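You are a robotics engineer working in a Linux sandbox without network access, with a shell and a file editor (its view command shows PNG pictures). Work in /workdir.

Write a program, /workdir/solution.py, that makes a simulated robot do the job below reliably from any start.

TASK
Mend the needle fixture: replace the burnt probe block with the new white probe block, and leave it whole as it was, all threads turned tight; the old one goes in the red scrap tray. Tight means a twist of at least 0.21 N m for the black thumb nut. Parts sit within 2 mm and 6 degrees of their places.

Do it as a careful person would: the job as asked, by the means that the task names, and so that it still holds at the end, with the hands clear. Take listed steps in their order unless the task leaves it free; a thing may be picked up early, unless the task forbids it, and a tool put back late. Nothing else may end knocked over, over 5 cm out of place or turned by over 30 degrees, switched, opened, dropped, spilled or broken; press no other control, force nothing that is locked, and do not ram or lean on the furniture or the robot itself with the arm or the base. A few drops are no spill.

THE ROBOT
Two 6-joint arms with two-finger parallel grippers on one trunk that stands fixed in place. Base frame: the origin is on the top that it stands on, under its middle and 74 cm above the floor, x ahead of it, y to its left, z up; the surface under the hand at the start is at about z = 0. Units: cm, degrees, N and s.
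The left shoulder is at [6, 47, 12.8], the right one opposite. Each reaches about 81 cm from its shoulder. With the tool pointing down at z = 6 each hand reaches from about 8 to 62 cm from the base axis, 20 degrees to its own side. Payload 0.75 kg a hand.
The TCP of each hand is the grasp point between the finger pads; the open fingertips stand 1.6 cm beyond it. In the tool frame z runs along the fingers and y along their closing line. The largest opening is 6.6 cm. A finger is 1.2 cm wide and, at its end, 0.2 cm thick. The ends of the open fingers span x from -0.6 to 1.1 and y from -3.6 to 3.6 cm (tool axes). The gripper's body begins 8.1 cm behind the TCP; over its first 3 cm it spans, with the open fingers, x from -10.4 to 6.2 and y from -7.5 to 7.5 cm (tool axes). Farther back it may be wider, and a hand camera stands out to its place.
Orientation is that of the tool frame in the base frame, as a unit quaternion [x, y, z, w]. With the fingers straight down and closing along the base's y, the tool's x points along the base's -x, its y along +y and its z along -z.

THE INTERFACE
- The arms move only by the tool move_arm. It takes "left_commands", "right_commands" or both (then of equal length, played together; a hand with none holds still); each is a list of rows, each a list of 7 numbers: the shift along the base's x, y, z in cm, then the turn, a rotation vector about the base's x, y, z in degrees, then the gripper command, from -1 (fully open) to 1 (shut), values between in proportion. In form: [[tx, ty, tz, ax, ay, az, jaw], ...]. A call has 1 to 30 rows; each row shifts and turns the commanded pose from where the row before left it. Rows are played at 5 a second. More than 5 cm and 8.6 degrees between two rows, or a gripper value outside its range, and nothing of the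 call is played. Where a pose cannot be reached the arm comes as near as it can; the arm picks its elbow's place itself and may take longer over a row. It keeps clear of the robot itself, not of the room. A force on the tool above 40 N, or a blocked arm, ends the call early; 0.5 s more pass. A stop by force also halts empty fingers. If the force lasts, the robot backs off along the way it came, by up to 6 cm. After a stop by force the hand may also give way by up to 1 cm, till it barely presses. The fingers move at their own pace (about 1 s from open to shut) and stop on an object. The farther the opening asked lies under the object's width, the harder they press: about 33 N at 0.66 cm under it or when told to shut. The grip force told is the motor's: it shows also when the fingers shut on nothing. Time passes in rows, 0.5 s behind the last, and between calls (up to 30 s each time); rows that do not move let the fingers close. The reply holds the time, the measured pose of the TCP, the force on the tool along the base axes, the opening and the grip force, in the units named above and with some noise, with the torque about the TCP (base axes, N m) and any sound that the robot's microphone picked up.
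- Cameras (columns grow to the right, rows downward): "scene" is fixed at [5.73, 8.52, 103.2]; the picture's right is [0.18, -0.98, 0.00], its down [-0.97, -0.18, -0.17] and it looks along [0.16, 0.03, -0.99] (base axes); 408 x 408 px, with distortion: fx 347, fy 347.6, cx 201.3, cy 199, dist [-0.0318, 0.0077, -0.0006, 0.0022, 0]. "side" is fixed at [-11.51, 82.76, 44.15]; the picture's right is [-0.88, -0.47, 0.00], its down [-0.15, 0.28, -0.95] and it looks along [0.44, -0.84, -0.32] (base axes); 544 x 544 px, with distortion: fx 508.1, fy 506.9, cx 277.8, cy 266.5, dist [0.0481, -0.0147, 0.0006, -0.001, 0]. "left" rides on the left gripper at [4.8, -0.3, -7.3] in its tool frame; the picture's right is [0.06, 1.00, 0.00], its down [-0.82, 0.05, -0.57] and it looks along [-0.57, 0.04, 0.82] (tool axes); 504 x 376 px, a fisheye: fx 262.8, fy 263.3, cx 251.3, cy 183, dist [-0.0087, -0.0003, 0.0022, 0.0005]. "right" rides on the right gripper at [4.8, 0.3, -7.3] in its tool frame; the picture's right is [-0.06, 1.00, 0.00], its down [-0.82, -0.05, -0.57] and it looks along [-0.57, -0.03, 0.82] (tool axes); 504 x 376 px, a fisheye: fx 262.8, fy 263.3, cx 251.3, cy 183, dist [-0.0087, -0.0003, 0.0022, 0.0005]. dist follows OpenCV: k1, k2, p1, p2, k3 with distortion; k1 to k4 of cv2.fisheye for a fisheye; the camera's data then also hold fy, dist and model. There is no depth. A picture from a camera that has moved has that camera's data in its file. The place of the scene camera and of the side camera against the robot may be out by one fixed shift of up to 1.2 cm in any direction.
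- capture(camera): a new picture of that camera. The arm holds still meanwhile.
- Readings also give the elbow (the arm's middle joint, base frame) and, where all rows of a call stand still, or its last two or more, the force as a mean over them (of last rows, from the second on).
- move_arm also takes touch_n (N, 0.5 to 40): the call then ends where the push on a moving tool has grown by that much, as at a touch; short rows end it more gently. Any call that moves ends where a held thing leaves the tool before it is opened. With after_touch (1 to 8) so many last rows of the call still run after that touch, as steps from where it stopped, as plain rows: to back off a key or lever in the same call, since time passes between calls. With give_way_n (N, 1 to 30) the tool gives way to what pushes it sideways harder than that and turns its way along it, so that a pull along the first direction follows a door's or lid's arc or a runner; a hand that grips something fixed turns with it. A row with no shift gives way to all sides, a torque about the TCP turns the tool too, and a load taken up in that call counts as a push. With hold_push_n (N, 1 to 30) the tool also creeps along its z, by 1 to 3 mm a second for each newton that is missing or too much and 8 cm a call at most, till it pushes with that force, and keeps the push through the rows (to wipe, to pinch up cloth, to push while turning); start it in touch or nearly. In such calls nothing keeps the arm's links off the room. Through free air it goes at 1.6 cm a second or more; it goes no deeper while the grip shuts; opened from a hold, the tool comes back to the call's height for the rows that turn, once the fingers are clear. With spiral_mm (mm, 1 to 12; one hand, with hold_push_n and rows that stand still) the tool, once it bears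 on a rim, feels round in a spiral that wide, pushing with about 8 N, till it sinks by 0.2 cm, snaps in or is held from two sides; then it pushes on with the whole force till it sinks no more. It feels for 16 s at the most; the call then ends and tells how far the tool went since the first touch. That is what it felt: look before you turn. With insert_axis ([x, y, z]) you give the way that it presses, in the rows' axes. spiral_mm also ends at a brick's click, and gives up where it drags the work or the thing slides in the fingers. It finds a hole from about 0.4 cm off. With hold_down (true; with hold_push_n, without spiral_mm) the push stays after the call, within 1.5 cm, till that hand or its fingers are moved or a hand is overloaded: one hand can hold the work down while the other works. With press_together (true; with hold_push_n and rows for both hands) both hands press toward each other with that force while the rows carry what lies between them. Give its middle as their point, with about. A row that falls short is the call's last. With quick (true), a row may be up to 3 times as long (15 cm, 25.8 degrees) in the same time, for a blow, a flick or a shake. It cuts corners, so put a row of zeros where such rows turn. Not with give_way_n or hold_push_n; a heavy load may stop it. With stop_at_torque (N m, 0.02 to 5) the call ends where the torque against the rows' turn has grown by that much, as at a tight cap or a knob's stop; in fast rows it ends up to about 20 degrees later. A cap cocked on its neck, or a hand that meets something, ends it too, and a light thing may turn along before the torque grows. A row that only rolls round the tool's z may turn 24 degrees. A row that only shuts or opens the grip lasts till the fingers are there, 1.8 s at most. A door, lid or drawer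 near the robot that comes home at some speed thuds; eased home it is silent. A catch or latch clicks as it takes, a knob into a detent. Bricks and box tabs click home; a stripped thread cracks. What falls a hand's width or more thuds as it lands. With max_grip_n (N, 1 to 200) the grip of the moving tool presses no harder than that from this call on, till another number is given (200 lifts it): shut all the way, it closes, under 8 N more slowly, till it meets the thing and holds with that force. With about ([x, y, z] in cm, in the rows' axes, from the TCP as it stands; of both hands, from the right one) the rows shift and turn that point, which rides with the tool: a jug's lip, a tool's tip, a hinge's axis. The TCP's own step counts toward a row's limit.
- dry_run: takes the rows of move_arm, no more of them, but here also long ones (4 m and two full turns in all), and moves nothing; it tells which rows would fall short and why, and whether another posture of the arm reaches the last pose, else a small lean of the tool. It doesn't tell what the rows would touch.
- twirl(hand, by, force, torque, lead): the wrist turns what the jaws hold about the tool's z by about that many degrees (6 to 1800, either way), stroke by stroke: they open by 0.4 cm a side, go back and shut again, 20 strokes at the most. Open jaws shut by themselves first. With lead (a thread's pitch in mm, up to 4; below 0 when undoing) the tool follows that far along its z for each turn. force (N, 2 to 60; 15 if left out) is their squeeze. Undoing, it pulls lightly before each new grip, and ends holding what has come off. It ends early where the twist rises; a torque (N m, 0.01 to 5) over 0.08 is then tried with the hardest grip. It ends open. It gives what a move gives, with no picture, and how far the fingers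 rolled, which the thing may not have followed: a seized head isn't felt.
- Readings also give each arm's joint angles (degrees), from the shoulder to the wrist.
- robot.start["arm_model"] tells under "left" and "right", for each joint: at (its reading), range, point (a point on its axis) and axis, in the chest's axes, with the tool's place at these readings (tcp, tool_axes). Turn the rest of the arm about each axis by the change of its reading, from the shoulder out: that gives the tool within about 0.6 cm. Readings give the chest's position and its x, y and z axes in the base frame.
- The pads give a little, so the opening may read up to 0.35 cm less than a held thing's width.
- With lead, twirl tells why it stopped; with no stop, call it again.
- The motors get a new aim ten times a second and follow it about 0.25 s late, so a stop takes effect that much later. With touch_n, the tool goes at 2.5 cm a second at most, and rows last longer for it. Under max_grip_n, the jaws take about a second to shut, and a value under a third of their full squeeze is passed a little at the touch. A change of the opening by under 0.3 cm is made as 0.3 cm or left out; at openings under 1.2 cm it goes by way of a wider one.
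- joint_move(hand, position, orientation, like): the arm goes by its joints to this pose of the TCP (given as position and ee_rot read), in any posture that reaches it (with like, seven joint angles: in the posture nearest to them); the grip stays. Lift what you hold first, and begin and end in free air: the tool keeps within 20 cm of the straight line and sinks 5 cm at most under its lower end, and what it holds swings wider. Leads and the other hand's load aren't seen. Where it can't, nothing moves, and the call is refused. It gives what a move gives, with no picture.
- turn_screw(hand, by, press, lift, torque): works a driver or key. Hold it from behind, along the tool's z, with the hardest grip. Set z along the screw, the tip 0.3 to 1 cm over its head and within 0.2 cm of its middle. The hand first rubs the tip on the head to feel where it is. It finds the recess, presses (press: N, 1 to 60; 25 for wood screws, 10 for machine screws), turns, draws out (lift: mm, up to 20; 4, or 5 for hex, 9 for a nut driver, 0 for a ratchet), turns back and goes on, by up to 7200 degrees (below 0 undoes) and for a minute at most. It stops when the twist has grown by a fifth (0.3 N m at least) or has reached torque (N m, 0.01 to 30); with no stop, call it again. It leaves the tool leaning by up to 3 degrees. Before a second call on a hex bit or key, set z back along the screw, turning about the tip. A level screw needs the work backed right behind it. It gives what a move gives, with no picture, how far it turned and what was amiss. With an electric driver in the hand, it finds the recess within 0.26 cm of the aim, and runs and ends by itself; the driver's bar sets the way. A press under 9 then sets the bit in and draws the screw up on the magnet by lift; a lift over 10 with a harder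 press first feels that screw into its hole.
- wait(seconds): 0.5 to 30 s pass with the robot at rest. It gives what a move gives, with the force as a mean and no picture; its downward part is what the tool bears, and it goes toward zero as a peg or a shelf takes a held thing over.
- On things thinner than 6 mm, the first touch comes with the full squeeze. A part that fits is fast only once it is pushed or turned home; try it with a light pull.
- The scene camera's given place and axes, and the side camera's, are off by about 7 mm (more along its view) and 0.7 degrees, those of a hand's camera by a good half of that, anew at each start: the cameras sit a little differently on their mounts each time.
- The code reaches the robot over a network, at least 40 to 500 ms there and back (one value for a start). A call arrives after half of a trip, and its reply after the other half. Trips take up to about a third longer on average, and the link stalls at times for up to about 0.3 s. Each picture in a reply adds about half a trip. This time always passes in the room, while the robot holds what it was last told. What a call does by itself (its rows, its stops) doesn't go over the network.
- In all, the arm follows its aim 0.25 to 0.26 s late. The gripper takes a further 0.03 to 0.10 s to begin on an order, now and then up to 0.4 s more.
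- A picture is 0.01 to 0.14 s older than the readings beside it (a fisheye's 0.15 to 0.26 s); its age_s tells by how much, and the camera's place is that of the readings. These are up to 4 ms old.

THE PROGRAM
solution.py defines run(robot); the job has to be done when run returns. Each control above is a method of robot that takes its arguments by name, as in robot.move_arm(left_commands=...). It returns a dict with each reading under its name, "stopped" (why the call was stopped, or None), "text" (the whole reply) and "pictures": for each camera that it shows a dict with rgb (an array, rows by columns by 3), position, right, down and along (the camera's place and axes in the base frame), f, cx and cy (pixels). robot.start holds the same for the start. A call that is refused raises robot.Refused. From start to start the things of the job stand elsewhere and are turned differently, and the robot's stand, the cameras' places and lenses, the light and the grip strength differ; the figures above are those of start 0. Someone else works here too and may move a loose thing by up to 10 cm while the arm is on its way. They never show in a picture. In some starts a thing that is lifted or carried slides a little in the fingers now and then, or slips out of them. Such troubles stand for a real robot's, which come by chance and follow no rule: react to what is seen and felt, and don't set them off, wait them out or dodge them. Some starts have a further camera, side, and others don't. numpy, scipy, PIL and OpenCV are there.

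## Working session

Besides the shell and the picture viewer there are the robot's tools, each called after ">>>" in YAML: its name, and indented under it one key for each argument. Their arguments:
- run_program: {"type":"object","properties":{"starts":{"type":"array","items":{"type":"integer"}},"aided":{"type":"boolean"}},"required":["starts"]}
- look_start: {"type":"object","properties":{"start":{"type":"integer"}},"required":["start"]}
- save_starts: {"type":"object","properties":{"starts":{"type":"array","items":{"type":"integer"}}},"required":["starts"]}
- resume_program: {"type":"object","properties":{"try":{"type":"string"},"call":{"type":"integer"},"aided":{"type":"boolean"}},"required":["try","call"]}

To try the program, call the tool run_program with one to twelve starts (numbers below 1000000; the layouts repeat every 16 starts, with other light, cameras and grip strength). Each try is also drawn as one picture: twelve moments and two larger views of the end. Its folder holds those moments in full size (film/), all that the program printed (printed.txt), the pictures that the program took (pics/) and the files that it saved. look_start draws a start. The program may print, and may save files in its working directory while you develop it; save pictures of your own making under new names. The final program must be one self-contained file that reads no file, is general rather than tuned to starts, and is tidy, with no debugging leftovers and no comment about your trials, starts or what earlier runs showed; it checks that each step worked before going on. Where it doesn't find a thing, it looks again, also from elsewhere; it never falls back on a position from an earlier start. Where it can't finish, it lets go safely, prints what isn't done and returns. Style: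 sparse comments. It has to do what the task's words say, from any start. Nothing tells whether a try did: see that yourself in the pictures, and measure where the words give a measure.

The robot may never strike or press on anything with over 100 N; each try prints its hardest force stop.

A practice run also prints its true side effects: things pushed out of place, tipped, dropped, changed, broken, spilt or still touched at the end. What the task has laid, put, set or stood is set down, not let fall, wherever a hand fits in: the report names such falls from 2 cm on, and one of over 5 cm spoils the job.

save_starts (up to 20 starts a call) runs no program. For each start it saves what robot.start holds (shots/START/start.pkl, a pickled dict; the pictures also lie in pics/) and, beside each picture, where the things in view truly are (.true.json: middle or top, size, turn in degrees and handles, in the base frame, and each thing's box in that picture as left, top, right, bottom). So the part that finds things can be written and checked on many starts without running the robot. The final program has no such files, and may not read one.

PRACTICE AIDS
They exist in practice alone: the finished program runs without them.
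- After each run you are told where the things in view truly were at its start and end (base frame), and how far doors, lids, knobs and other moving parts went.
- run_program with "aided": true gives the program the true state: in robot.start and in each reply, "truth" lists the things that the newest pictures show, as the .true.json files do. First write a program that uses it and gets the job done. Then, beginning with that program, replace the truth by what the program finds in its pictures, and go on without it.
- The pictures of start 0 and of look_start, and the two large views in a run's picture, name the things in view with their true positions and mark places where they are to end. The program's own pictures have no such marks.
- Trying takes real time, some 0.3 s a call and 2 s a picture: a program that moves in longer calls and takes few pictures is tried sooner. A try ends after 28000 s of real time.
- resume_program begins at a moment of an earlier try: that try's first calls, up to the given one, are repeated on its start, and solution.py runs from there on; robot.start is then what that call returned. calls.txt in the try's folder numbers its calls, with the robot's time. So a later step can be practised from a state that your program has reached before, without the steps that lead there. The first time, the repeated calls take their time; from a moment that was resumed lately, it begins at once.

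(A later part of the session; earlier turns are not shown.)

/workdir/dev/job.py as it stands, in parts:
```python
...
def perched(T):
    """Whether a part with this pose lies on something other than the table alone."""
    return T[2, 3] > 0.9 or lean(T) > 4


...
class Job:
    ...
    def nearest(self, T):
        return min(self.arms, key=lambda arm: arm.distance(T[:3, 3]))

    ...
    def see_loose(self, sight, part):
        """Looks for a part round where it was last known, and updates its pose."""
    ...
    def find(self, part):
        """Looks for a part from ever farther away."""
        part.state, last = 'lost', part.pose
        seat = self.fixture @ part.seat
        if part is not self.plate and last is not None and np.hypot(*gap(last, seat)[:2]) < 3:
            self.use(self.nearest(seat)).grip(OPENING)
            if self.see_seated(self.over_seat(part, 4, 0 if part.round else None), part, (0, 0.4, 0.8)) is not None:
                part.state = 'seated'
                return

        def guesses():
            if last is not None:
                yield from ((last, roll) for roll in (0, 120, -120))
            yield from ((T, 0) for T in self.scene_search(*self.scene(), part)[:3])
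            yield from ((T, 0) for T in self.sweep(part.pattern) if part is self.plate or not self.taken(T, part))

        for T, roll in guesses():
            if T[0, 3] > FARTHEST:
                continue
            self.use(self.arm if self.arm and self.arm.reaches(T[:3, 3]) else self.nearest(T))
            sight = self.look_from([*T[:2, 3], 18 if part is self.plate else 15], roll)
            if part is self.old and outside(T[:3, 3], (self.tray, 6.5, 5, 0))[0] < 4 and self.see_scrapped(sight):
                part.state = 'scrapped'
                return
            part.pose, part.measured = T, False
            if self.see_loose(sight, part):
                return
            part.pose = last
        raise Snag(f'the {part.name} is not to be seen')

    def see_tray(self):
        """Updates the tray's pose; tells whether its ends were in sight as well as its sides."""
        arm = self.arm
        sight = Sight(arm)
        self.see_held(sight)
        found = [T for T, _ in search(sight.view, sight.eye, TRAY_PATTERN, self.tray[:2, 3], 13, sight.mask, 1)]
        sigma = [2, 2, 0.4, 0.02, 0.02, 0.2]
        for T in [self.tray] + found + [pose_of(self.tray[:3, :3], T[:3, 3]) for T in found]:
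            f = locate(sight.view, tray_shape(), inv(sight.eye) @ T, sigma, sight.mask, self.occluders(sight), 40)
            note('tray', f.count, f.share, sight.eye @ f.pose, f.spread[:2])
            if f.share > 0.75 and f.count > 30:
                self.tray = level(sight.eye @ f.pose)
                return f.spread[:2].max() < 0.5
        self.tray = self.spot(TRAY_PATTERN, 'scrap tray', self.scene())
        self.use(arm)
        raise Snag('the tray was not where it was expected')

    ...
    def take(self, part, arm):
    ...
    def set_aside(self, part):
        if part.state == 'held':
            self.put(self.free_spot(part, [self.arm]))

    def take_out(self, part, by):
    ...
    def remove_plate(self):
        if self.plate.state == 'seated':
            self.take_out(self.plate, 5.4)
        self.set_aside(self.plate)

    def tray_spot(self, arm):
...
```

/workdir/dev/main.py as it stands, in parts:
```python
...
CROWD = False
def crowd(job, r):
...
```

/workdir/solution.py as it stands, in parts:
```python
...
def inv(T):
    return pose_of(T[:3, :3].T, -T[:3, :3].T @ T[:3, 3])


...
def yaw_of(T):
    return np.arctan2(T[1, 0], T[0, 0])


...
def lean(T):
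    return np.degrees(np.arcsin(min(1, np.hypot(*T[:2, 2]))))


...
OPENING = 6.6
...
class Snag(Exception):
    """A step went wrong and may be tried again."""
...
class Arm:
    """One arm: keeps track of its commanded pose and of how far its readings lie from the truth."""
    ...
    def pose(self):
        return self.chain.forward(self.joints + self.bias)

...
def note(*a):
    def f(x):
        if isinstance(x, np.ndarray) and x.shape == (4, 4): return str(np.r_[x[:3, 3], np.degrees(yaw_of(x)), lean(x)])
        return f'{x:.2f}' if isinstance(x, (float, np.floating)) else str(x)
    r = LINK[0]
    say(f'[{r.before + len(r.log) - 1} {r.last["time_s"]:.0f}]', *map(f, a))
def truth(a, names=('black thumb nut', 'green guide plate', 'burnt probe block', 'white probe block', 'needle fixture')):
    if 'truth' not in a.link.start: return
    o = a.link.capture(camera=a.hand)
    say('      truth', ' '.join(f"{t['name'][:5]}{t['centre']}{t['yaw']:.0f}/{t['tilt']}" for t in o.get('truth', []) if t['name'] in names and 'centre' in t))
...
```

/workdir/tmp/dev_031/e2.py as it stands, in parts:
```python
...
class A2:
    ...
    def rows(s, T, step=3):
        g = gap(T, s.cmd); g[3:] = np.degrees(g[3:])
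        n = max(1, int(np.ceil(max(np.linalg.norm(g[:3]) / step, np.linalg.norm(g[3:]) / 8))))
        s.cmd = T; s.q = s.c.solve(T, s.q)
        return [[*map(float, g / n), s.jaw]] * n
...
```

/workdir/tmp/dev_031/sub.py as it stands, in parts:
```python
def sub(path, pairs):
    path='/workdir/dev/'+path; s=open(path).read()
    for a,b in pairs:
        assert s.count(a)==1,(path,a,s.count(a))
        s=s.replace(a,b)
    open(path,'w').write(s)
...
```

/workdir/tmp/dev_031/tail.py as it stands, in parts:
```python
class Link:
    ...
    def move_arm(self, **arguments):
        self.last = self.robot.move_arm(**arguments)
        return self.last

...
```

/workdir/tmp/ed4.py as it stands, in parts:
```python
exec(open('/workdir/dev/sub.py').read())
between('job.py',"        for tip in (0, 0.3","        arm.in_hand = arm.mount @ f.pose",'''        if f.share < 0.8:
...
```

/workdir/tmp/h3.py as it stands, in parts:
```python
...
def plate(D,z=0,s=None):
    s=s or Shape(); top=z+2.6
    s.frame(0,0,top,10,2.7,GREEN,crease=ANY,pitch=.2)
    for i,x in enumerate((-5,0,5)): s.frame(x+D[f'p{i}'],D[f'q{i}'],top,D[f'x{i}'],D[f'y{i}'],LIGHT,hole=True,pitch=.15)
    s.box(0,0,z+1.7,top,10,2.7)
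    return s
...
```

```bash
cd /workdir && cat dev/arm.py dev/main.py dev/tail.py dev/ex.py dev/base.py dev/head.py; cat final.py
```

```text
# how far each joint's command has to lead before friction lets it move
SLACK = np.radians([0.12, 0.9, 0.25, 0.12, 0.17, 0.15])
FINE = np.radians([0.05, 0.15, 0.15, 0.2, 0.2, 0.25])
OPENING = 6.6
ROLL = 160


class Snag(Exception):
    """A step went wrong and may be tried again."""


def read_pose(reply, hand):
    return pose_of(Rot.from_quat(reply[hand + '_ee_rot']).as_matrix(), reply[hand + '_position'])


class Sight:
    """A hand camera's picture with its place and the fingers masked."""

    def __init__(self, arm):
        self.view = View(arm.link.capture(camera=arm.hand)['pictures'][arm.hand])
        self.mask = finger_mask(self.view, inv(arm.mount), arm.width)
        self.arm = arm

    @property
    def eye(self):
        return self.arm.pose @ self.arm.mount


class Arm:
    """One arm: keeps track of its commanded pose and of how far its readings lie from the truth."""

    def __init__(self, link, hand):
        self.link, self.hand = link, hand
        self.chain = Chain(link.start, hand)
        self.shoulder = self.chain.point[0, :2]
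        self.side, self.sense = np.sign(self.shoulder[1]), np.sign(self.chain.axis[5, 2])
        self.bias, self.cov, self.anchor = np.zeros(6), None, None
        read = read_pose(link.start, hand)
        plumb = downward(read[:3, 3], 0)
        self.aim = self.chain.solve(pose_of(rot(0.7 * gap(plumb, read)[3:]) @ plumb[:3, :3], read[:3, 3]), self.joints)
        self.lead, self.slack, self.way = self.aim - self.joints, SLACK, np.zeros(6)
        self.doubt = np.array([np.diag(np.square([0.02, 0.35 * s])) for s in SLACK])
        self.jaw = -1.0
        self.mount = self.given_mount = inv(read) @ View(link.start['pictures'][hand]).given
        self.held = self.in_hand = None

    @property
    def joints(self):
        seed = np.radians(self.link.last[self.hand + '_joint angles'])[self.chain.keep]
        return self.chain.solve(read_pose(self.link.last, self.hand), seed)

    @property
    def pose(self):
        return self.chain.forward(self.joints + self.bias)

    @property
    def width(self):
        return self.link.last[self.hand + '_width']

    @property
    def force(self):
        return np.array(self.link.last[self.hand + '_contact_force'])

    @property
    def twist(self):
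        return self.link.last[self.hand + '_ft_torque'][2]

    @property
    def wrist(self):
        return self.sense * np.degrees(self.aim[5])

    def grips(self, part):
        return abs(self.width - part.width()) < 0.35

    def distance(self, p):
        return np.linalg.norm(p[..., :2] - self.shoulder, axis=-1)

    def bearing(self, p):
        return np.arctan2(p[..., 1] - self.shoulder[1], p[..., 0] - self.shoulder[0])

    def roll(self, T):
        return wrap(heading(T) - self.bearing(T[:3, 3]))

    def facing(self, p, roll=0):
        return downward(p, self.bearing(np.asarray(p)) + np.radians(roll))

    @staticmethod
    def span(z):
        """How far from the shoulder the hand works well, pointing down at this height."""
        return np.sqrt(59.5 ** 2 - (np.minimum(z, 40) + 7.65) ** 2)

    def reaches(self, p):
        return (self.distance(p) < self.span(p[..., 2])) & (self.distance(p) > 16) & (np.abs(self.bearing(p)) < 2.3)

    def cramp(self, p):
        """By how much a place is so near that the upper arm would lean out over the side of its base."""
        aside = np.maximum(np.abs(np.sin(self.bearing(p))), 0.1)
        upright = 5.8 + np.sqrt(30 ** 2 - (23.2 - np.clip(p[..., 2], 0, 40)) ** 2)
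        return np.maximum(upright - 6 / aside - self.distance(p), 0)

    def eased(self, T, most=4.0, rise=0.0):
        """The pose moved away from the shoulder, so that the upper arm stays clear of a wall beside it."""
        p = T[:3, 3]
        return flat(*(p[:2] - self.shoulder) * min(self.cramp(p + rise * Z), most) / self.distance(p), 0, 0) @ T

    def within_reach(self, T):
        T, d = T.copy(), self.distance(T[:3, 3])
        T[:2, 3] = self.shoulder + (T[:2, 3] - self.shoulder) * np.clip(d, 15.5, self.span(T[2, 3]) + 0.5) / d
        return T

    def send(self, rows, **options):
        """Plays rows of shift, turn and jaw; tells whether a rising twist ended them."""
        rows = [[float(x) for x in row] for row in rows]
        for i in range(0, len(rows), 30):
            stopped = self.link.move_arm(**{self.hand + '_commands': rows[i:i + 30]}, **options)['stopped']
            if stopped:
                self.aim, self.way = self.joints, np.zeros(6)
                if 'torque grew' not in stopped:
                    raise Snag(stopped)
                return True
        return False

    def line(self, goal, step):
        """Poses from here to the goal, turning the way round that the wrist allows."""
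        here = self.pose
        now = self.sense * (self.joints[5] + self.bias[5])
        spin = self.roll(goal) - now + self.bearing(goal[:3, 3]) - self.bearing(here[:3, 3])
        spin += wrap(heading(goal) - heading(here) - spin)
        tilt = rotvec(goal[:3, :3] @ (rot([0, 0, spin]) @ here[:3, :3]).T)
        shift = goal[:3, 3] - here[:3, 3]
        n = max(2, int(np.ceil(max(np.linalg.norm(shift) / step, np.degrees(abs(spin) + np.linalg.norm(tilt)) / 7.5))))
        return [pose_of(rot(tilt * s) @ rot([0, 0, spin * s]) @ here[:3, :3], here[:3, 3] + shift * s)
                for s in np.arange(1, n + 1) / n]

    def follow(self, path, free=True, width=None):
        start = self.joints
        q, aim, way, rows = start, self.aim, self.way, [] if width is None else [self.set_jaw(width)]
        for k, T in enumerate(path):
            ahead = self.chain.solve(self.within_reach(T), q + self.bias) - self.bias
            way = np.where(np.abs(ahead - q) * len(path) > FINE, np.sign(ahead - q), way)
            q = ahead
            new = q + self.lead + (way if k else (way + self.way) / 2) * self.slack
            new = np.clip(new, *(self.chain.range.T + [[0.03], [-0.03]]))
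            d = gap(self.chain.forward(new), self.chain.forward(aim))
            d[3:] = np.degrees(d[3:])
            m = int(max(np.linalg.norm(d[:3]) / 4.9, np.linalg.norm(d[3:]) / 8.5)) + 1
            rows += [[*(d / m), self.jaw]] * m
            aim = new
        self.send(rows + [[0] * 6 + [self.jaw]])
        self.aim, self.way = aim, way
        if self.held and not self.grips(self.held):
            raise Snag(f'the {self.held.name} has slipped out of the fingers')
        if free:
            self.adapt(np.abs(self.joints - start)[1:3].sum())

    def adapt(self, travel):
        """Kalman update, joint by joint, of the command's steady lead and of the friction's slack."""
        self.doubt += np.diag([np.radians(0.12) ** 2 + (0.012 * travel) ** 2, np.radians(0.015) ** 2])
        H = np.c_[np.ones(6), self.way]
        PH = np.einsum('jab,jb->ja', self.doubt, H)
        K = PH / ((H * PH).sum(1) + np.radians(0.18) ** 2)[:, None]
        miss = self.aim - self.joints - self.lead - self.way * self.slack
        self.lead, self.slack = self.lead + K[:, 0] * miss, np.clip(self.slack + K[:, 1] * miss, 0.4 * SLACK, 2 * SLACK)
        self.doubt -= K[:, :, None] * PH[:, None]

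    def move(self, goal, step=2.5, free=True, width=None):
        self.follow(self.line(goal, step), free, width)

    def settle(self, goal, off=0.08, rise=0.2, turn=0.8, tries=5):
        for _ in range(tries):
            e = gap(goal, self.pose)
            if np.hypot(*e[:2]) < off and abs(e[2]) < rise and np.degrees(np.linalg.norm(e[3:])) < turn:
                break
            self.move(goal, 1.2)

    def draw_up(self, start, by, pull):
        """Rises from a pose in short steps; comes back where it takes more than this pull, and tells if it got up."""
        for rise in np.linspace(0, by, int(by / 0.91) + 2)[1:]:
            self.move(raised(start, rise), 0.45)
            note('lift', dg(gap(self.pose, start)), self.force)
            if self.force[2] < -pull:
                self.move(start, 0.45, False)
                return False
        return True

    def set_jaw(self, width):
        self.jaw = float(np.clip(1 - 2 * width / OPENING, -1, 1))
        return [0] * 6 + [self.jaw]

    def relax(self):
        """Takes the strain against friction off the shoulder and the elbow."""
        aim = self.aim.copy()
        aim[1:3] -= self.way[1:3] * self.slack[1:3]
        d = gap(self.chain.forward(aim), self.chain.forward(self.aim))
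        self.aim, self.way = aim, self.way * [1, 0, 0, 1, 1, 1]
        self.send([[*d[:3], *np.degrees(d[3:]), self.jaw]])

    def grip(self, width, **options):
        self.send([self.set_jaw(width)] * 2, **options)

    def stroke(self, to, width=None, step=23, **options):
        """Sets the fingers, then turns the last joint alone to an angle, anticlockwise from above."""
        angle = (to - self.wrist) * self.sense
        n = max(1, int(np.ceil(abs(angle) / step)))
        rows = [] if width is None else [self.set_jaw(width)]
        rows += [[0, 0, 0, *(self.chain.jacobian(self.aim)[1][3:, 5] * angle / n), self.jaw]] * n
        stopped = self.send(rows, **options)
        if not stopped:
            self.aim[5] += np.radians(angle)
        return stopped

    def calibrate(self, view):
        """Finds the camera's true place on the hand from the fingers' edges; tells whether they were seen."""
        T0, shape = inv(self.given_mount), finger_shape(self.width)
        sigma = np.r_[[0.35] * 3, [np.radians(0.25)] * 3]
        starts = [best_shifts(view, shape, T0 @ flat(0, 0, dz, 0), reach=24, keep=1)[0] for dz in (-0.5, 0, 0.5)]
        fits = [fit(view, shape, T0, sigma, pivot=self.given_mount[:3, 3], start=s) for s in starts]
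        f = max(fits, key=lambda f: f.count)
        self.mount = inv(f.pose)
        note('calibrate', f.count, f.share)
        return f.share > 0.7

    def learn(self, seen, still):
        """Kalman update of the joint offsets from a sight of the fixture, which stands level on the table."""
        q = self.joints
        T, J = self.chain.jacobian(q + self.bias)
        fixture = T @ self.mount @ seen
        place = np.array([*fixture[:2, 3], yaw_of(fixture)])
        if self.cov is None:
            spread = np.radians([1.5, 1.2, 1.5, 3, 3, 4])
            self.cov, self.anchor = np.diag(np.square(np.r_[np.zeros(6), 1.5, 1.5, np.radians(2)])), place
            self.cov[:6, :6] = np.linalg.inv(np.diag(spread ** -2) + J[:3].T @ J[:3] / 0.6 ** 2)
        elif not still or np.abs(place - self.anchor)[:2].max() > 2 or abs(wrap(place[2] - self.anchor[2])) > 0.1:
            self.cov[6:, 6:] += np.diag(np.square([3, 3, 0.2]))
            self.anchor = place
        measured = flat(*self.anchor[:2], 0, self.anchor[2]) @ inv(seen) @ inv(self.mount)
        lever = T[:3, 3] - [*self.anchor[:2], 0]
        H = np.c_[J, -np.r_[X, 0, 0, 0], -np.r_[Y, 0, 0, 0], -np.r_[np.cross(Z, lever), Z]]
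        noise = np.diag(np.square(np.r_[[0.12] * 3, np.radians([0.3] * 3)]))
        self.update(H, gap(measured, T), noise)
        note('learn', dg(gap(measured, T)))

    def agree(self, anchor, cov):
        """Takes in where the other arm has the fixture."""
        miss = anchor - self.anchor
        self.update(np.eye(9)[6:], np.r_[miss[:2], wrap(miss[2])], cov)

    def update(self, H, miss, noise):
        K = self.cov @ H.T @ np.linalg.inv(H @ self.cov @ H.T + noise)
        self.cov = self.cov - K @ H @ self.cov
        self.bias, self.anchor = self.bias + (K @ miss)[:6], self.anchor + (K @ miss)[6:]
RESUME = None
AIDED = True
DROPS = False
CROWD = False
def crowd(job, r):
    global turns
    rng = np.random.default_rng(int(abs(r.start['right_position'][0] * 1000 + r.start['left_position'][1] * 77777)))
    orig = turns
    def shove(self, part):
        global turns
        arm = self.nearest(self.fixture)
        self.take(part, arm); self.put(self.free_spot(part, [arm]))
        turns = lambda a, b: orig(360, 180) if (a, b) == (360, 90) else orig(a, b)
        part.turn = np.pi / 2
        try: self.pick(part)
        finally: turns = orig
        g = rng.choice([0.4, 0.7, 1.0, 1.4]); x = rng.uniform(-7, 7)
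        spots = [self.fixture @ flat(x, k * (6.5 + g), 0, a) for k in (-1, 1) for a in (0, np.pi)]
        spot = min(spots, key=lambda T: np.linalg.norm(T[:2, 3]) + abs(arm.roll(T @ inv(arm.in_hand))))
        note('CROWD', part.name, g, spot)
        self.put(spot)
        self.park()
    todo = {'old', 'new'}
    a, b = Job.scrap_old, Job.fit_new
    def scrap_old(self):
        if 'old' in todo:
            todo.remove('old'); self.take_out(self.old, 2.7); shove(self, self.old)
        a(self)
    def fit_new(self):
        if 'new' in todo:
            todo.remove('new'); shove(self, self.new)
        b(self)
    Job.scrap_old, Job.fit_new = scrap_old, fit_new
def drops(job, r):
    rng = np.random.default_rng(int(abs(r.start['right_position'][0] * 1000 + r.start['left_position'][1] * 77777)))
    left = [2]
    plain = Job.insert
    def insert(self, part, entry, rest):
        if part is self.plate and left[0]:
            left[0] -= 1
            d = rng.uniform(-1, 1, 3) * [1.5, 6, 0.2] * (1 if left[0] else 0.2)
            self.travel(self.fixture @ flat(d[0], d[1], 0, d[2]) @ inv(self.fixture) @ self.seat_goal(part, 5))
            self.arm.grip(6.6); self.arm.grip(6.6); self.arm.move(raised(self.arm.pose, 4)); self.arm.grip(0)
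            note('DROPPED', d)
            raise Snag('test drop')
        return plain(self, part, entry, rest)
    Job.insert = insert
def run(robot):
    r = LINK[0] = Log(robot)
    try:
        first = 0
        if RESUME:
            job, first, r.before = r.restore('/workdir/runs/' + RESUME + '.pkl')
            s0 = r.start; r.start = pickle.load(open(f'/workdir/shots/0/start.pkl', 'rb')); fresh = Job(r); r.start = s0
            for a, b in zip(job.parts, fresh.parts):
                for k, v in vars(b).items():
                    if k not in ('pose', 'turn', 'state', 'measured', 'home') or not hasattr(a, k): setattr(a, k, v)
            for k, v in vars(fresh).items():
                if not hasattr(job, k): setattr(job, k, v)
            r.start = dict(r.start, truth=[]) if AIDED else r.start
        else:
            job = Job(r)
        if DROPS: drops(job, r)
        if CROWD: crowd(job, r)
        for i, (name, step, *args) in list(enumerate(job.steps()))[first:]:
            note('=====', name)
            if not job.attempt(step, *args):
                print('NOT DONE', name); job.attempt(job.withdraw); return
            r.mark(str(i + 1), (job, i + 1, r.before + len(r.log) - 1))
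        job.attempt(job.withdraw); print('ALL DONE')
    finally:
        r.save()
class Link:
    """The robot with its latest readings."""

    def __init__(self, robot):
        self.robot, self.Refused = robot, robot.Refused
        self.start = self.last = robot.start

    def move_arm(self, **arguments):
        self.last = self.robot.move_arm(**arguments)
        return self.last

    def capture(self, camera):
        return self.robot.capture(camera=camera)


def run(robot):
    job = Job(Link(robot))
    steps = job.steps()
    while steps and job.attempt(*steps[0][1:]):
        steps.pop(0)
    left = [step[0] for step in steps]
    if not job.attempt(job.withdraw):
        left.append('take the hands clear')
    print('Not done: ' + ', '.join(left) if left else 'The fixture is mended.')
np.set_printoptions(precision=2, suppress=True, linewidth=200)
LINK = [None]
NOTES = []
def say(*a):
    NOTES.append(' '.join(map(str, a)))
def dg(g):
    return np.r_[g[:3], np.degrees(g[3:])]
def note(*a):
    def f(x):
        if isinstance(x, np.ndarray) and x.shape == (4, 4): return str(np.r_[x[:3, 3], np.degrees(yaw_of(x)), lean(x)])
        return f'{x:.2f}' if isinstance(x, (float, np.floating)) else str(x)
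    r = LINK[0]
    say(f'[{r.before + len(r.log) - 1} {r.last["time_s"]:.0f}]', *map(f, a))
def truth(a, names=('black thumb nut', 'green guide plate', 'burnt probe block', 'white probe block', 'needle fixture')):
    if 'truth' not in a.link.start: return
    o = a.link.capture(camera=a.hand)
    say('      truth', ' '.join(f"{t['name'][:5]}{t['centre']}{t['yaw']:.0f}/{t['tilt']}" for t in o.get('truth', []) if t['name'] in names and 'centre' in t))
def MARK(job, name):
    pass
import pickle, time
import numpy as np
from scipy.spatial.transform import Rotation as Rot

class Log:
    def __init__(s, robot):
        s.r = robot; s.start = robot.start; s.Refused = robot.Refused; s.log = [('start', {}, robot.start)]; s.last = robot.start
    def __getattr__(s, name):
        def f(**k):
            try:
                out = getattr(s.r, name)(**k)
            except s.Refused as e:
                print('REFUSED', name, e); raise
            s.log.append((name, k, out))
            if 'left_position' in out: s.last = out
            return out
        return f
    def save(s):
        pickle.dump(s.log, open('log.pkl', 'wb')); open('notes.txt', 'w').write('\n'.join(NOTES) + '\n')

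    def mark(s, name, state):
        import copyreg, io
        f = io.BytesIO(); p = pickle.Pickler(f); p.persistent_id = lambda o: 'link' if o is s else (o.__name__ if isinstance(o, (type, type(thing))) and globals().get(o.__name__) is o else None)
        p.dump(state); open(f'mark_{name}.pkl', 'wb').write(f.getvalue())
        say('MARK', name, 'call', s.before + len(s.log) - 1)
    def restore(s, path):
        u = pickle.Unpickler(open(path, 'rb')); u.persistent_load = lambda i: s if i == 'link' else globals()[i]
        return u.load()
    before = 0

def thing(o, name):
    return [t for t in o['truth'] if t['name'] == name and 'centre' in t]
"""Replaces the burnt probe block of the needle fixture with the new white one.

The scene camera finds the things roughly. The hand cameras then fit edge models to the fixture, to the loose parts
and to the load in the fingers, which also shows how far the arms' readings lie from the truth. Every step is checked
by sight or touch and is taken up again when it fails. Lengths are in cm; the fixture's frame lies on the table under
the middle of its plate, with x along the row of blocks.
"""
import cv2
import numpy as np
from scipy.spatial.transform import Rotation as Rot
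import re
parts=[open(f'/workdir/dev/{f}.py').read().strip('\n') for f in ('head','kin','vis','parts','find','arm','job','tail')]
s='\n\n\n'.join(parts)+'\n'
s=re.sub(r'^ +(note|truth)\(.*\n','',s,flags=re.M)
open('/workdir/solution.py','w').write(s)
compile(s,'solution.py','exec')
assert not re.search(r'\b(note|say|dg|MARK|truth)\(',s.replace('the truth',''))
for i,l in enumerate(s.split('\n'),1):
    if len(l)>120: print(i,len(l),l)
print(len(s.split('\n')),'lines')
```

```bash
cd /workdir && cat tmp/sl.py; python3 tmp/sl.py 2>&1 | tail -40; cat dev/sub.py; cat tmp/scan.py
```

```text
import pickle,sys,glob,numpy as np,os
np.set_printoptions(precision=1,suppress=True,linewidth=200)
for d in sorted(glob.glob('/workdir/runs/*')):
    if not os.path.exists(d+'/printed.txt'): continue
    txt=open(d+'/printed.txt').read()+(open(d+'/notes.txt').read() if os.path.exists(d+'/notes.txt') else '')
    if 'left the tool' not in txt and 'slipped out' not in txt: continue
    if not os.path.exists(d+'/log.pkl'): print(d,'no log',[l for l in txt.split('\n') if 'left the' in l or 'slipped' in l]); continue
    L=pickle.load(open(d+'/log.pkl','rb'))
    for i,(n,k,o) in enumerate(L):
        if n=='move_arm' and o.get('stopped') and 'left the tool' in o['stopped']:
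            h='left' if 'left_commands' in k else 'right'
            prev=[x[2] for x in L[:i] if 'left_position' in x[2]]
            j=len(prev)-1
            while j>0 and abs(prev[j][h+'_width']-prev[-1][h+'_width'])<0.2: j-=1
            nxt=next((x[2] for x in L[i+1:i+6] if x[2].get('truth')),None)
            p=np.array(o[h+'_position'])
            ts=[t for t in nxt['truth'] if 'centre' in t and np.linalg.norm(np.array(t['centre'])[:2]-p[:2])<14 and t['name'].split()[0] in('black','burnt','white','green')] if nxt else []
            print(os.path.basename(d),i,o['stopped'][:18],'of',len(k[h+'_commands']),'w',prev[-1][h+'_width'],'grasp',np.array(prev[j+1][h+'_position']),'dt',round(o['time_s']-prev[j+1]['time_s']),'from',np.array(prev[-1][h+'_position']),'at',p,[(t['name'][:5],t['centre'],t['tilt']) for t in ts])
012_start2 95 stopped in row 7 ( of 15 w 4.19 grasp [31.  -4.7 12.2] dt 12 from [31.3 -4.6  7.6] at [32.4 -6.1  7.3] [('green', [30.4, 3.2, 4.3], 0), ('black', [29.5, -5.5, 6.4], 0), ('burnt', [30.4, 3.2, 3.9], 0)]
012_start2 113 stopped in row 7 ( of 15 w 4.46 grasp [32.5 -6.4  7.4] dt 8 from [32.7 -4.8  7.3] at [28.7 -1.3  7.4] [('green', [31.8, 6.3, 4.3], 0), ('black', [33.1, -2.4, 6.4], 0), ('burnt', [31.8, 6.3, 3.9], 0)]
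020_start5 208 stopped in row 4 ( of 4 w 5.36 grasp [33.5  0.9  6.1] dt 10 from [33.5  0.9 10.6] at [33.6  0.9 12.1] [('green', [33.8, 1.6, 4.3], 0), ('burnt', [33.8, 1.5, 3.9], 0)]
022_start60 222 stopped in row 4 ( of 4 w 5.35 grasp [ 3.8 22.3  3.4] dt 2 from [ 3.8 22.3  3.4] at [ 4.  22.4  5.4] [('green', [4.1, 22.2, 1.3], 0)]
022_start64 316 stopped in row 18  of 30 w 4.08 grasp [27.4 29.4  8.8] dt 12 from [27.3 29.3  7.6] at [27.  29.8  7.6] [('white', [28.3, 20.4, 3.9], 0), ('green', [28.2, 20.4, 4.3], 0), ('black', [28.9, 29.2, 6.4], 0)]
022_start66 241 stopped in row 4 ( of 4 w 5.34 grasp [18.2 24.4  2.9] dt 2 from [18.2 24.4  2.9] at [18.3 24.4  5.4] [('green', [17.8, 23.9, 1.3], 0), ('black', [27.6, 24.9, 0.8], 0)]
022_start67 147 stopped in row 6 ( of 17 w 4.0 grasp [31. 15.  8.] dt 21 from [30.9 15.   8.4] at [31.9 16.4  8.4] [('green', [29.5, 7.5, 4.3], 0), ('black', [30.3, 16.3, 7.1], 0), ('burnt', [29.5, 7.6, 3.9], 0)]
022_start70 162 stopped in row 4 ( of 4 w 5.36 grasp [22.2 14.2  6.3] dt 4 from [22.3 14.3  8. ] at [22.4 14.2  9.2] [('green', [21.8, 13.4, 4.3], 0), ('burnt', [21.8, 13.5, 3.9], 0)]
023_start64 245 stopped in row 7 ( of 8 w 5.35 grasp [ 4.1 19.9  2.6] dt 6 from [ 4.2 19.9  4.7] at [19.6 20.5 10.2] [('white', [27.6, 20.5, 3.9], 0), ('green', [14.3, 19.3, 1.3], 0), ('black', [12.0, 23.1, 0.8], 0), ('black', [11.7, 13.6, 0.8], 0)]
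025_start87 163 stopped in row 3 ( of 3 w 2.83 grasp [36.9 -6.8  9.1] dt 8 from [ 25.6 -16.2   6. ] at [ 25.4 -16.3   3.5] [('white', [24.9, -4.8, 2.1], 0), ('black', [26.3, -16.8, 0.8], 0)]
031_start131 91 stopped in row 3 ( of 3 w 2.82 grasp [30.3 15.7  9. ] dt 8 from [25.4 28.2  5.6] at [25.4 28.3  3.4] [('black', [25.6, 29.0, 0.8], 0)]
033_start131 267 stopped in row 4 ( of 4 w 5.35 grasp [14.4 17.1  2.9] dt 2 from [14.4 17.1  2.9] at [14.3 17.1  5. ] [('green', [15.2, 17.9, 1.3], 0)]
034_start149 276 stopped in row 5 ( of 8 w 5.34 grasp [19.1 15.5  2.3] dt 4 from [19.1 15.6  4.3] at [23.1  7.8  7.4] [('white', [33.8, 1.6, 3.9], 0), ('green', [20.9, 14.1, 1.3], 0)]
037_start162 178 stopped in row 4 ( of 4 w 5.35 grasp [31.9  4.   5.1] dt 5 from [31.8  4.1  6.6] at [31.9  4.1  8. ] [('green', [31.3, 3.9, 4.3], 0), ('burnt', [31.3, 3.8, 3.9], 0)]
def sub(path, pairs):
    path='/workdir/dev/'+path; s=open(path).read()
    for a,b in pairs:
        assert s.count(a)==1,(path,a,s.count(a))
        s=s.replace(a,b)
    open(path,'w').write(s)
def between(path,a,b,new):
    path='/workdir/dev/'+path; s=open(path).read()
    assert s.count(a)==1,(a,s.count(a)); i=s.index(a); j=s.index(b,i+len(a)) if b else len(s)
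    open(path,'w').write(s[:i]+new+s[j:])
import pickle,sys,glob,numpy as np,os,re,collections
np.set_printoptions(precision=1,suppress=True,linewidth=200)
for d in sorted(sum((glob.glob(f'/workdir/runs/{a}_*') for a in sys.argv[1:]),[]), key=lambda d:int(d.split('start')[-1])):
    L=pickle.load(open(d+'/log.pkl','rb')); notes=open(d+'/notes.txt').read()
    steps=[(int(m.group(1)),m.group(2)) for m in re.finditer(r'\[(\d+) \d+\] ===== (.*)',notes)]
    at=lambda i:[s for s in steps if s[0]<=i][-1][1][:9]
    fmax=(0,0); smax=(0,0); snd=[]; tilt=(0,0); first={}; mv={}
    for i,(n,k,o) in enumerate(L):
        if n=='move_arm':
            h='left' if 'left_commands' in k else 'right'; f=np.array(o[h+'_contact_force'])
            fmax=max(fmax,(abs(f[2]),i)); smax=max(smax,(round(np.hypot(*f[:2]),1),i))
            m=re.search(r'(thud|crack|click|snap|clatter)\w*',o['text'])
            if m: snd.append((i,m.group(0),at(i)))
        for t in o.get('truth',[]) or []:
            if 'centre' in t and t['name'] in('needle fixture','red scrap tray'):
                c=np.r_[t['centre'][:2],t['yaw']]; first.setdefault(t['name'],c); e=c-first[t['name']]
                mv[t['name'][:3]]=(round(float(np.hypot(*e[:2])),1),int((e[2]+180)%360-180)); tilt=max(tilt,(t['tilt'],i))
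    print(os.path.basename(d),'fz',fmax,at(fmax[1]),'side',(float(smax[0]),smax[1]),at(smax[1]),'tilt',tilt,mv,snd,[s[:40] for s in re.findall(r'SNAG (.*)',notes)])
```

```bash
cd /workdir && cat dev/parts.py dev/find.py
```

```text
# the ends of three edges of a finger, in the tool frame with the jaws shut
FINGER = np.array([[0.598, -0.007, 1.662], [-0.305, -0.006, 1.614], [-0.162, 0.011, 1.510],
                   [-2.433, 0.643, -4.751], [0.879, 0.247, 1.585], [1.778, 2.191, -2.902]])
STUD_X, STUD_TOP = 8.8, 7.0
BASE_TOP, POCKET_FLOOR = 3.0, 1.8
PLATE_HEIGHT, BLOCK_HEIGHT, NUT_HEIGHT, NUT_RADIUS, BORE = 2.6, 2.7, 1.5, 1.46, 0.425
NUT_SEAT = BASE_TOP + PLATE_HEIGHT


def finger_shape(width):
    s = Shape()
    for k in (-1, 1):
        W = (FINGER + [0, width / 2, 0]) * [1, k, 1]
        s.line(W[0], W[1], k * Y, np.zeros(3), DARK, pitch=0.08, trim=0.12)
        s.line(W[2], W[3], k * Y, np.zeros(3), DARK, pitch=0.15)
        s.line(W[4], W[5], -X, np.zeros(3), DARK, pitch=0.12)
    return s


def finger_mask(view, T, width):
    mask = np.zeros(view.rgb.shape[:2], np.uint8)
    root = [[-3.3, 0.9, -7], [-1, 8, -7], [2.5, 9, -5], [2.3, 2.4, -3.4]]
    outline = np.vstack([FINGER[[0, 1, 3]], root, FINGER[[5, 4]]])
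    for k in (-1, 1):
        pts = (outline + [0, width / 2, 0]) * [1, k, 1]
        P = np.vstack([np.linspace(a, b, 12) for a, b in zip(pts, np.roll(pts, -1, 0))])
        cv2.fillPoly(mask, [np.round(view.project(apply(T, P))).astype(np.int32)], 1)
    return cv2.dilate(mask, np.ones((7, 7), np.uint8))


def add_plate(s, z, bores=(-1, 1)):
    top, under = z + PLATE_HEIGHT, z + 1.7
    s.frame(0, 0, top, 10, 2.7, GREEN, crease=ANY)
    s.uprights(0, 0, z, top, 10, 2.7, GREEN)
    for x in (-5, 0, 5):
        s.frame(x, 0, top, 1.54, 0.99, LIGHT, hole=True)
    for k in bores:
        s.ring(k * STUD_X, 0, top, BORE, DARK, count=16)
    for k in (-1, 1):
        s.line([k * 10, -2.7, z], [k * 10, 2.7, z], Z, k * X, GREEN)
        s.line([-7.6, k * 2.7, under], [7.6, k * 2.7, under], Z, k * Y, GREEN)
        for j in (-1, 1):
            s.line([j * 7.6, k * 2.7, z], [j * 10, k * 2.7, z], Z, k * Y, GREEN)
        s.box(k * STUD_X, 0, z, top, 1.2, 2.7)
    s.box(0, 0, under, top, 10, 2.7)
    return s


def nut_shape():
    s = Shape()
    s.ring(0, 0, NUT_HEIGHT, NUT_RADIUS, DARK, -1, count=48)
    s.ring(0, 0, 0.54, NUT_RADIUS, DARK, 1, count=48)
    s.ring(0, 0, NUT_HEIGHT, BORE, DARK, count=20)
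    s.box(0, 0, 0.55, NUT_HEIGHT, 1.0, 1.0)
    return s


def block_shape():
    s = Shape()
    s.frame(0, 0, BLOCK_HEIGHT, 1.8, 1.3, ANY, crease=ANY, pitch=0.15)
    s.uprights(0, 0, 0, BLOCK_HEIGHT, 1.8, 1.3, ANY, pitch=0.2)
    s.belt(0, 0, 0, 1.8, 1.3, Z, ANY, pitch=0.15)
    s.box(0, 0, 0, BLOCK_HEIGHT, 1.8, 1.3)
    s.box(0, 0, BLOCK_HEIGHT, 4.1, 1.4, 0.75)
    return s


def tray_shape():
    s = Shape()
    for n, t, h, w in ((X, Y, 6.5, 5), (Y, X, 5, 6.5)):
        for out in (-n, n):
            rim, foot, wall = h * out + 2.8 * Z, (h - 0.2) * out, out - 0.07 * Z
            s.line(rim - w * t, rim + w * t, -out, Z, RED, hidden=wall, trim=1)
            s.line(foot - w * t, foot + w * t, Z, wall, RED, trim=1.2)
    return s


def fixture_shape(plate, loose=False):
    """The fixture with or without its plate; a loose plate only hides things."""
    s = Shape()
    s.frame(0, 0, BASE_TOP, 11, 5.2, ANY)
    s.belt(0, 0, POCKET_FLOOR, 11, 5.2, -Z, BLUE, 0.1)
    s.belt(0, 0, 0, 11, 5.2, Z, BLUE, 0.1, weight=0.3)
    s.frame(0, -4.18, BASE_TOP, 4.57, 0.53, YELLOW)
    s.box(0, 0, 0, BASE_TOP, 11, 5.2)
    for k in (-1, 1):
        for j in (-1, 1):
            s.ring(k * 9.98, j * 4.29, 3.28, 0.12, DARK, count=8)
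        if plate:
            s.box(k * STUD_X, 0, NUT_SEAT + 0.3, 8.0, 1.3, 1.3)
        else:
            s.frame(k * 5, 0, 4.49, 1.8, 1.3, YELLOW if k > 0 else BLUE, crease=ANY)
            s.box(k * 5, 0, BASE_TOP, 4.49, 1.8, 1.3)
            s.box(k * 5, 0, 4.5, 5.9, 1.3, 0.75)
            s.box(k * STUD_X, 0, BASE_TOP, STUD_TOP, 0.3, 0.3)
    if not plate:
        s.box(0, 0, BASE_TOP, 4.5, 1.8, 1.3)
        s.box(0, 0, 4.5, 5.9, 1.3, 0.75)
    elif loose:
        s.box(0, 0, BASE_TOP, NUT_SEAT, 10.15, 2.85)
    else:
        add_plate(s, BASE_TOP, ())
    return s
CELL = 0.25


def colours(view, uv):
    """Log colour against the table's."""
    log = np.log(view.soft + 12)
    grey = (np.ptp(log, axis=2) < 0.4) & (log[..., 1] > 4.2)
    return view.sample(uv, log) - np.median(log[grey] if grey.any() else log[0], axis=0)


def chart(view, eye, centre, half, z, mask=None):
    """The plane at height z seen from above: its colours, where it is in sight, and its points."""
    steps = np.arange(-half, half + CELL / 2, CELL)
    P = np.stack(np.meshgrid(centre[0] + steps, centre[1] + steps, [z], indexing='xy'), -1)[:, :, 0]
    Q = apply(inv(eye), P)
    uv = view.project(Q)
    seen = view.inside(uv, 1) & (Q[..., 2] > 1)
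    if mask is not None:
        seen &= view.sample(uv, mask) == 0
    return colours(view, uv), seen, P


def ramp(x, low, high):
    return np.clip((x - low) / (high - low), 0, 1)


def green(c):
    return ramp(np.minimum(c[..., 1] - c[..., 0], c[..., 1] - c[..., 2]), 0.03, 0.1)


def red(c):
    return ramp(c[..., 0] - c[..., 1], 0.5, 0.9)


def yellow(c):
    return ramp(c[..., :2].min(-1) - c[..., 2], 0.4, 0.9)


def blue(c):
    return ramp(c[..., 2] - c[..., 0], 0.4, 0.9)


def cream(c):
    return ramp(c[..., :2].min(-1) - c[..., 2], 0.03, 0.2) * ramp(c[..., 1], -0.7, -0.4) * (1 - red(c))


def dark(c):
    return ramp(-c[..., 1], 0.2, 0.6) * (1 - red(c))


def brown(c):
    return ramp(c[..., 0] - c[..., 2], 0.15, 0.45) * ramp(-c[..., 1], -0.2, 0.1) * (1 - red(c))


def black(c):
    return ramp(-c.max(-1), 0.2, 0.7)


def unlike_table(c):
    return np.maximum(ramp(np.abs(c.mean(-1) + 0.08), 0.25, 0.6), ramp(np.ptp(c, axis=-1), 0.1, 0.25))


def stencil(boxes, yaw, reach):
    """Mean over the first box, less the ones that follow; a box is x, y and its half sizes."""
    steps = np.arange(-round(reach / CELL), round(reach / CELL) + 1) * CELL
    P = np.stack(np.meshgrid(steps, steps), -1) @ rot([0, 0, yaw])[:2, :2]
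    inside = [np.all(np.abs(P - b[:2]) <= b[2:], -1) for b in np.array(boxes, float)]
    k = (inside[0] & ~np.any(inside[1:], 0)).astype(np.float32)
    return k / k.sum()


def search(view, eye, pattern, centre, radius, mask=None, keep=3):
    """Likely poses of a thing on the table, best first, each with its score."""
    height, reach, yaws, terms = pattern
    c, seen, P = chart(view, eye, centre, radius + reach, height, mask)
    maps = [np.where(seen, tint(c), 0.2).astype(np.float32) for gain, tint, _ in terms]
    scores = np.array([sum(gain * cv2.filter2D(m, -1, stencil(boxes, yaw, reach))
                           for m, (gain, _, boxes) in zip(maps, terms)) for yaw in yaws])
    best = scores.max(0).astype(np.float32)
    best[np.linalg.norm(P[..., :2] - centre[:2], axis=-1) > radius] = -1
    tops = np.argwhere((best == cv2.dilate(best, np.ones((15, 15)))) & (best > 0.25))
    tops = sorted(map(tuple, tops), key=lambda i: -best[i])[:keep]
    return [(flat(*P[i][:2], 0, yaws[scores[(slice(None),) + i].argmax()]), best[i]) for i in tops]


class BareTable:
    """Where a picture shows the bare table top."""

    def __init__(self, view, eye):
        c, seen, P = chart(view, eye, (25, 0), 50, 0)
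        c = cv2.GaussianBlur(c, (0, 0), 1.5)
        slope = np.hypot(*(np.abs(np.gradient(c, CELL, axis=a)).max(-1) for a in (0, 1)))
        plain = seen & (slope < 0.13) & (np.abs(c.mean(-1) + 0.15) < 0.4) & (np.ptp(c, axis=-1) < 0.15)
        disc = cv2.getStructuringElement(cv2.MORPH_ELLIPSE, (11, 11))
        labels = cv2.connectedComponents(cv2.morphologyEx(plain.astype(np.uint8), cv2.MORPH_OPEN, disc))[1]
        self.bare = (labels > 0) & (np.bincount(labels.ravel())[labels] * CELL ** 2 > 300)
        self.corner = P[0, 0, :2]

    def at(self, points):
        i = np.clip(np.round((points[..., :2] - self.corner) / CELL).astype(int), 0, len(self.bare) - 1)
        return self.bare[i[..., 1], i[..., 0]]

    def block(self, p, radius):
        rows, columns = np.indices(self.bare.shape) * CELL
        self.bare &= np.hypot(self.corner[0] + columns - p[0], self.corner[1] + rows - p[1]) > radius

    def around(self, p, radius):
        a = turns(360, 10)
        return self.at(p[:2] + radius * np.c_[np.cos(a), np.sin(a)]).mean()


def turns(span, step):
    return np.radians(np.arange(0, span, step))


# a pattern is its height, its reach, the turns to try, and terms of gain, tint and stencil
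WINDOWS = [(x, 0, 1.6, 1.1) for x in (-5, 0, 5)]
PLATE_TERMS = [(1, green, [(0, 0, 10, 2.7)] + WINDOWS), (-0.5, green, [(0, 0, 12, 4.7), (0, 0, 10.3, 3)])]
SHUT_PATTERN = 5.3, 13, turns(360, 4), PLATE_TERMS + [(0.5, yellow, [(0, -4.8, 5, 2)])]
OPEN_PATTERN = 4.0, 9, turns(360, 6), [(0.5, blue, [(-5, 0, 1.8, 1.3)]), (0.5, yellow, [(5, 0, 1.8, 1.3)]),
                                       (0.8, yellow, [(0, -4.2, 4.6, 1.2)])]
PLATE_PATTERN = 2.6, 13, turns(180, 4), PLATE_TERMS
TRAY_PATTERN = 2.4, 10.5, turns(180, 6), [(1, red, [(0, 0, 6.5, 5)]), (-0.5, red, [(0, 0, 8, 6.5), (0, 0, 6.5, 5)])]
AROUND = [(0, 0, 4.5, 4.5), (0, 0, 3, 3)]
WHITE_PATTERN = 2.7, 5, [0], [(1, cream, [(0, 0, 1.3, 1.3)]), (-1, cream, AROUND), (-0.4, unlike_table, AROUND)]
BURNT_PATTERN = 2.4, 5, [0], [(0.7, dark, [(0, 0, 1.4, 1.4)]), (0.6, brown, [(0, 0, 2, 2)]),
                              (-0.5, unlike_table, AROUND)]
SCRAP_PATTERN = 2.8, 3, [0], [(1, dark, [(0, 0, 1.3, 1.3)])]
NUT_PATTERN = 1.4, 4, [0], [(1, black, [(0, 0, 1.1, 1.1)]), (-0.7, unlike_table, [(0, 0, 3, 3), (0, 0, 2, 2)])]
```

```bash
cd /workdir/dev && cp -r /workdir/dev /workdir/tmp/dev_037 && python3 - <<'E'
exec(open('/workdir/dev/sub.py').read())
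sub('job.py',[("""            if self.see_loose(sight, part):
                return
            part.pose = last
""","""            if self.see_loose(sight, part):
                if part is self.plate and self.lies_on_seat(part):
                    part.state = 'seated'
                return
            part.pose = last
"""),
("""    def see_tray(self):
""","""    def lies_on_seat(self, part):
        T = inv(self.fixture @ part.seat) @ part.pose
        return np.linalg.norm(T[:3, 3]) < 1 and abs(np.sin(yaw_of(T))) < 0.1 and lean(T) < 3

    def see_tray(self):
"""),
("""        if self.plate.state == 'seated':
            self.take_out(self.plate, 5.4)
        self.set_aside(self.plate)
""","""        plate = self.plate
        if plate.state == 'seated':
            self.take_out(plate, 5.4)
        elif plate.state == 'lying' and perched(plate.pose):
            self.take(plate, self.nearest(self.fixture))
        self.set_aside(plate)
""")])
s=open('main.py').read()
s=s.replace("CROWD = False\n","""CROWD = False
SLIPS = None
def slips(job, r):
    rng = np.random.default_rng(int(abs(r.start['right_position'][0] * 1000 + r.start['left_position'][1] * 77777)))
    names = SLIPS
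    plan = {n: int(rng.integers(*names[n])) for n in names}
    plain = Arm.send
    step = [None]
    for name in ('unscrew', 'remove_plate', 'scrap_old', 'fit_new', 'fit_plate', 'screw_on'):
        def wrap_(name):
            f = getattr(Job, name)
            def g(self, *a):
                step[0] = name
                return f(self, *a)
            setattr(Job, name, g)
        wrap_(name)
    def send(self, rows, **o):
        if self.held and step[0] in plan and not o and len(rows) > 2:
            plan[step[0]] -= 1
            if plan[step[0]] < 0:
                del plan[step[0]]
                k = int(rng.integers(1, len(rows)))
                plain(self, rows[:k])
                w = self.width
                note('DROPPED', self.held.name, self.pose)
                self.link.move_arm(**{self.hand + '_commands': [[0] * 6 + [float(np.clip(1 - 2 * (w + 0.9) / OPENING, -1, 1))]] * 3})
                if self.pose[2, 3] - self.held.hold < 8:
                    self.link.move_arm(**{self.hand + '_commands': [[0, 0, 1, 0, 0, 0, float(np.clip(1 - 2 * (w + 0.9) / OPENING, -1, 1))]] * 4})
                self.link.move_arm(**{self.hand + '_commands': [[0] * 6 + [1.0]] * 3})
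                self.aim, self.way = self.joints, np.zeros(6)
                truth(self)
                raise Snag('test slip')
        return plain(self, rows, **o)
    Arm.send = send
""").replace("        if CROWD: crowd(job, r)\n","        if CROWD: crowd(job, r)\n        if SLIPS: slips(job, r)\n")
open('main.py','w').write(s)
E
cd /workdir && ./mk.sh && sed -i "s/^SLIPS = None/SLIPS = {'remove_plate': (1, 8), 'fit_plate': (3, 12)}/" solution.py && grep -n "^SLIPS" solution.py; grep -n "=====\|MARK" runs/037_start161/notes.txt
```

```text
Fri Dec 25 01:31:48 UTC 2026
1826:SLIPS = {'remove_plate': (1, 8), 'fit_plate': (3, 12)}
1:[0 0] ===== find the fixture and the tray
13:MARK 1 call 12
14:[12 30] ===== find the white block
30:MARK 2 call 36
31:[36 62] ===== undo a nut
87:MARK 3 call 101
88:[101 178] ===== undo a nut
144:MARK 4 call 170
145:[170 295] ===== lift the plate off
168:MARK 5 call 198
169:[198 334] ===== scrap the burnt block
194:MARK 6 call 225
195:[225 366] ===== fit the white block
224:MARK 7 call 255
225:[255 400] ===== put the plate back
248:MARK 8 call 285
249:[285 435] ===== tighten a nut
309:MARK 9 call 356
310:[356 555] ===== tighten a nut
377:MARK 10 call 430
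```

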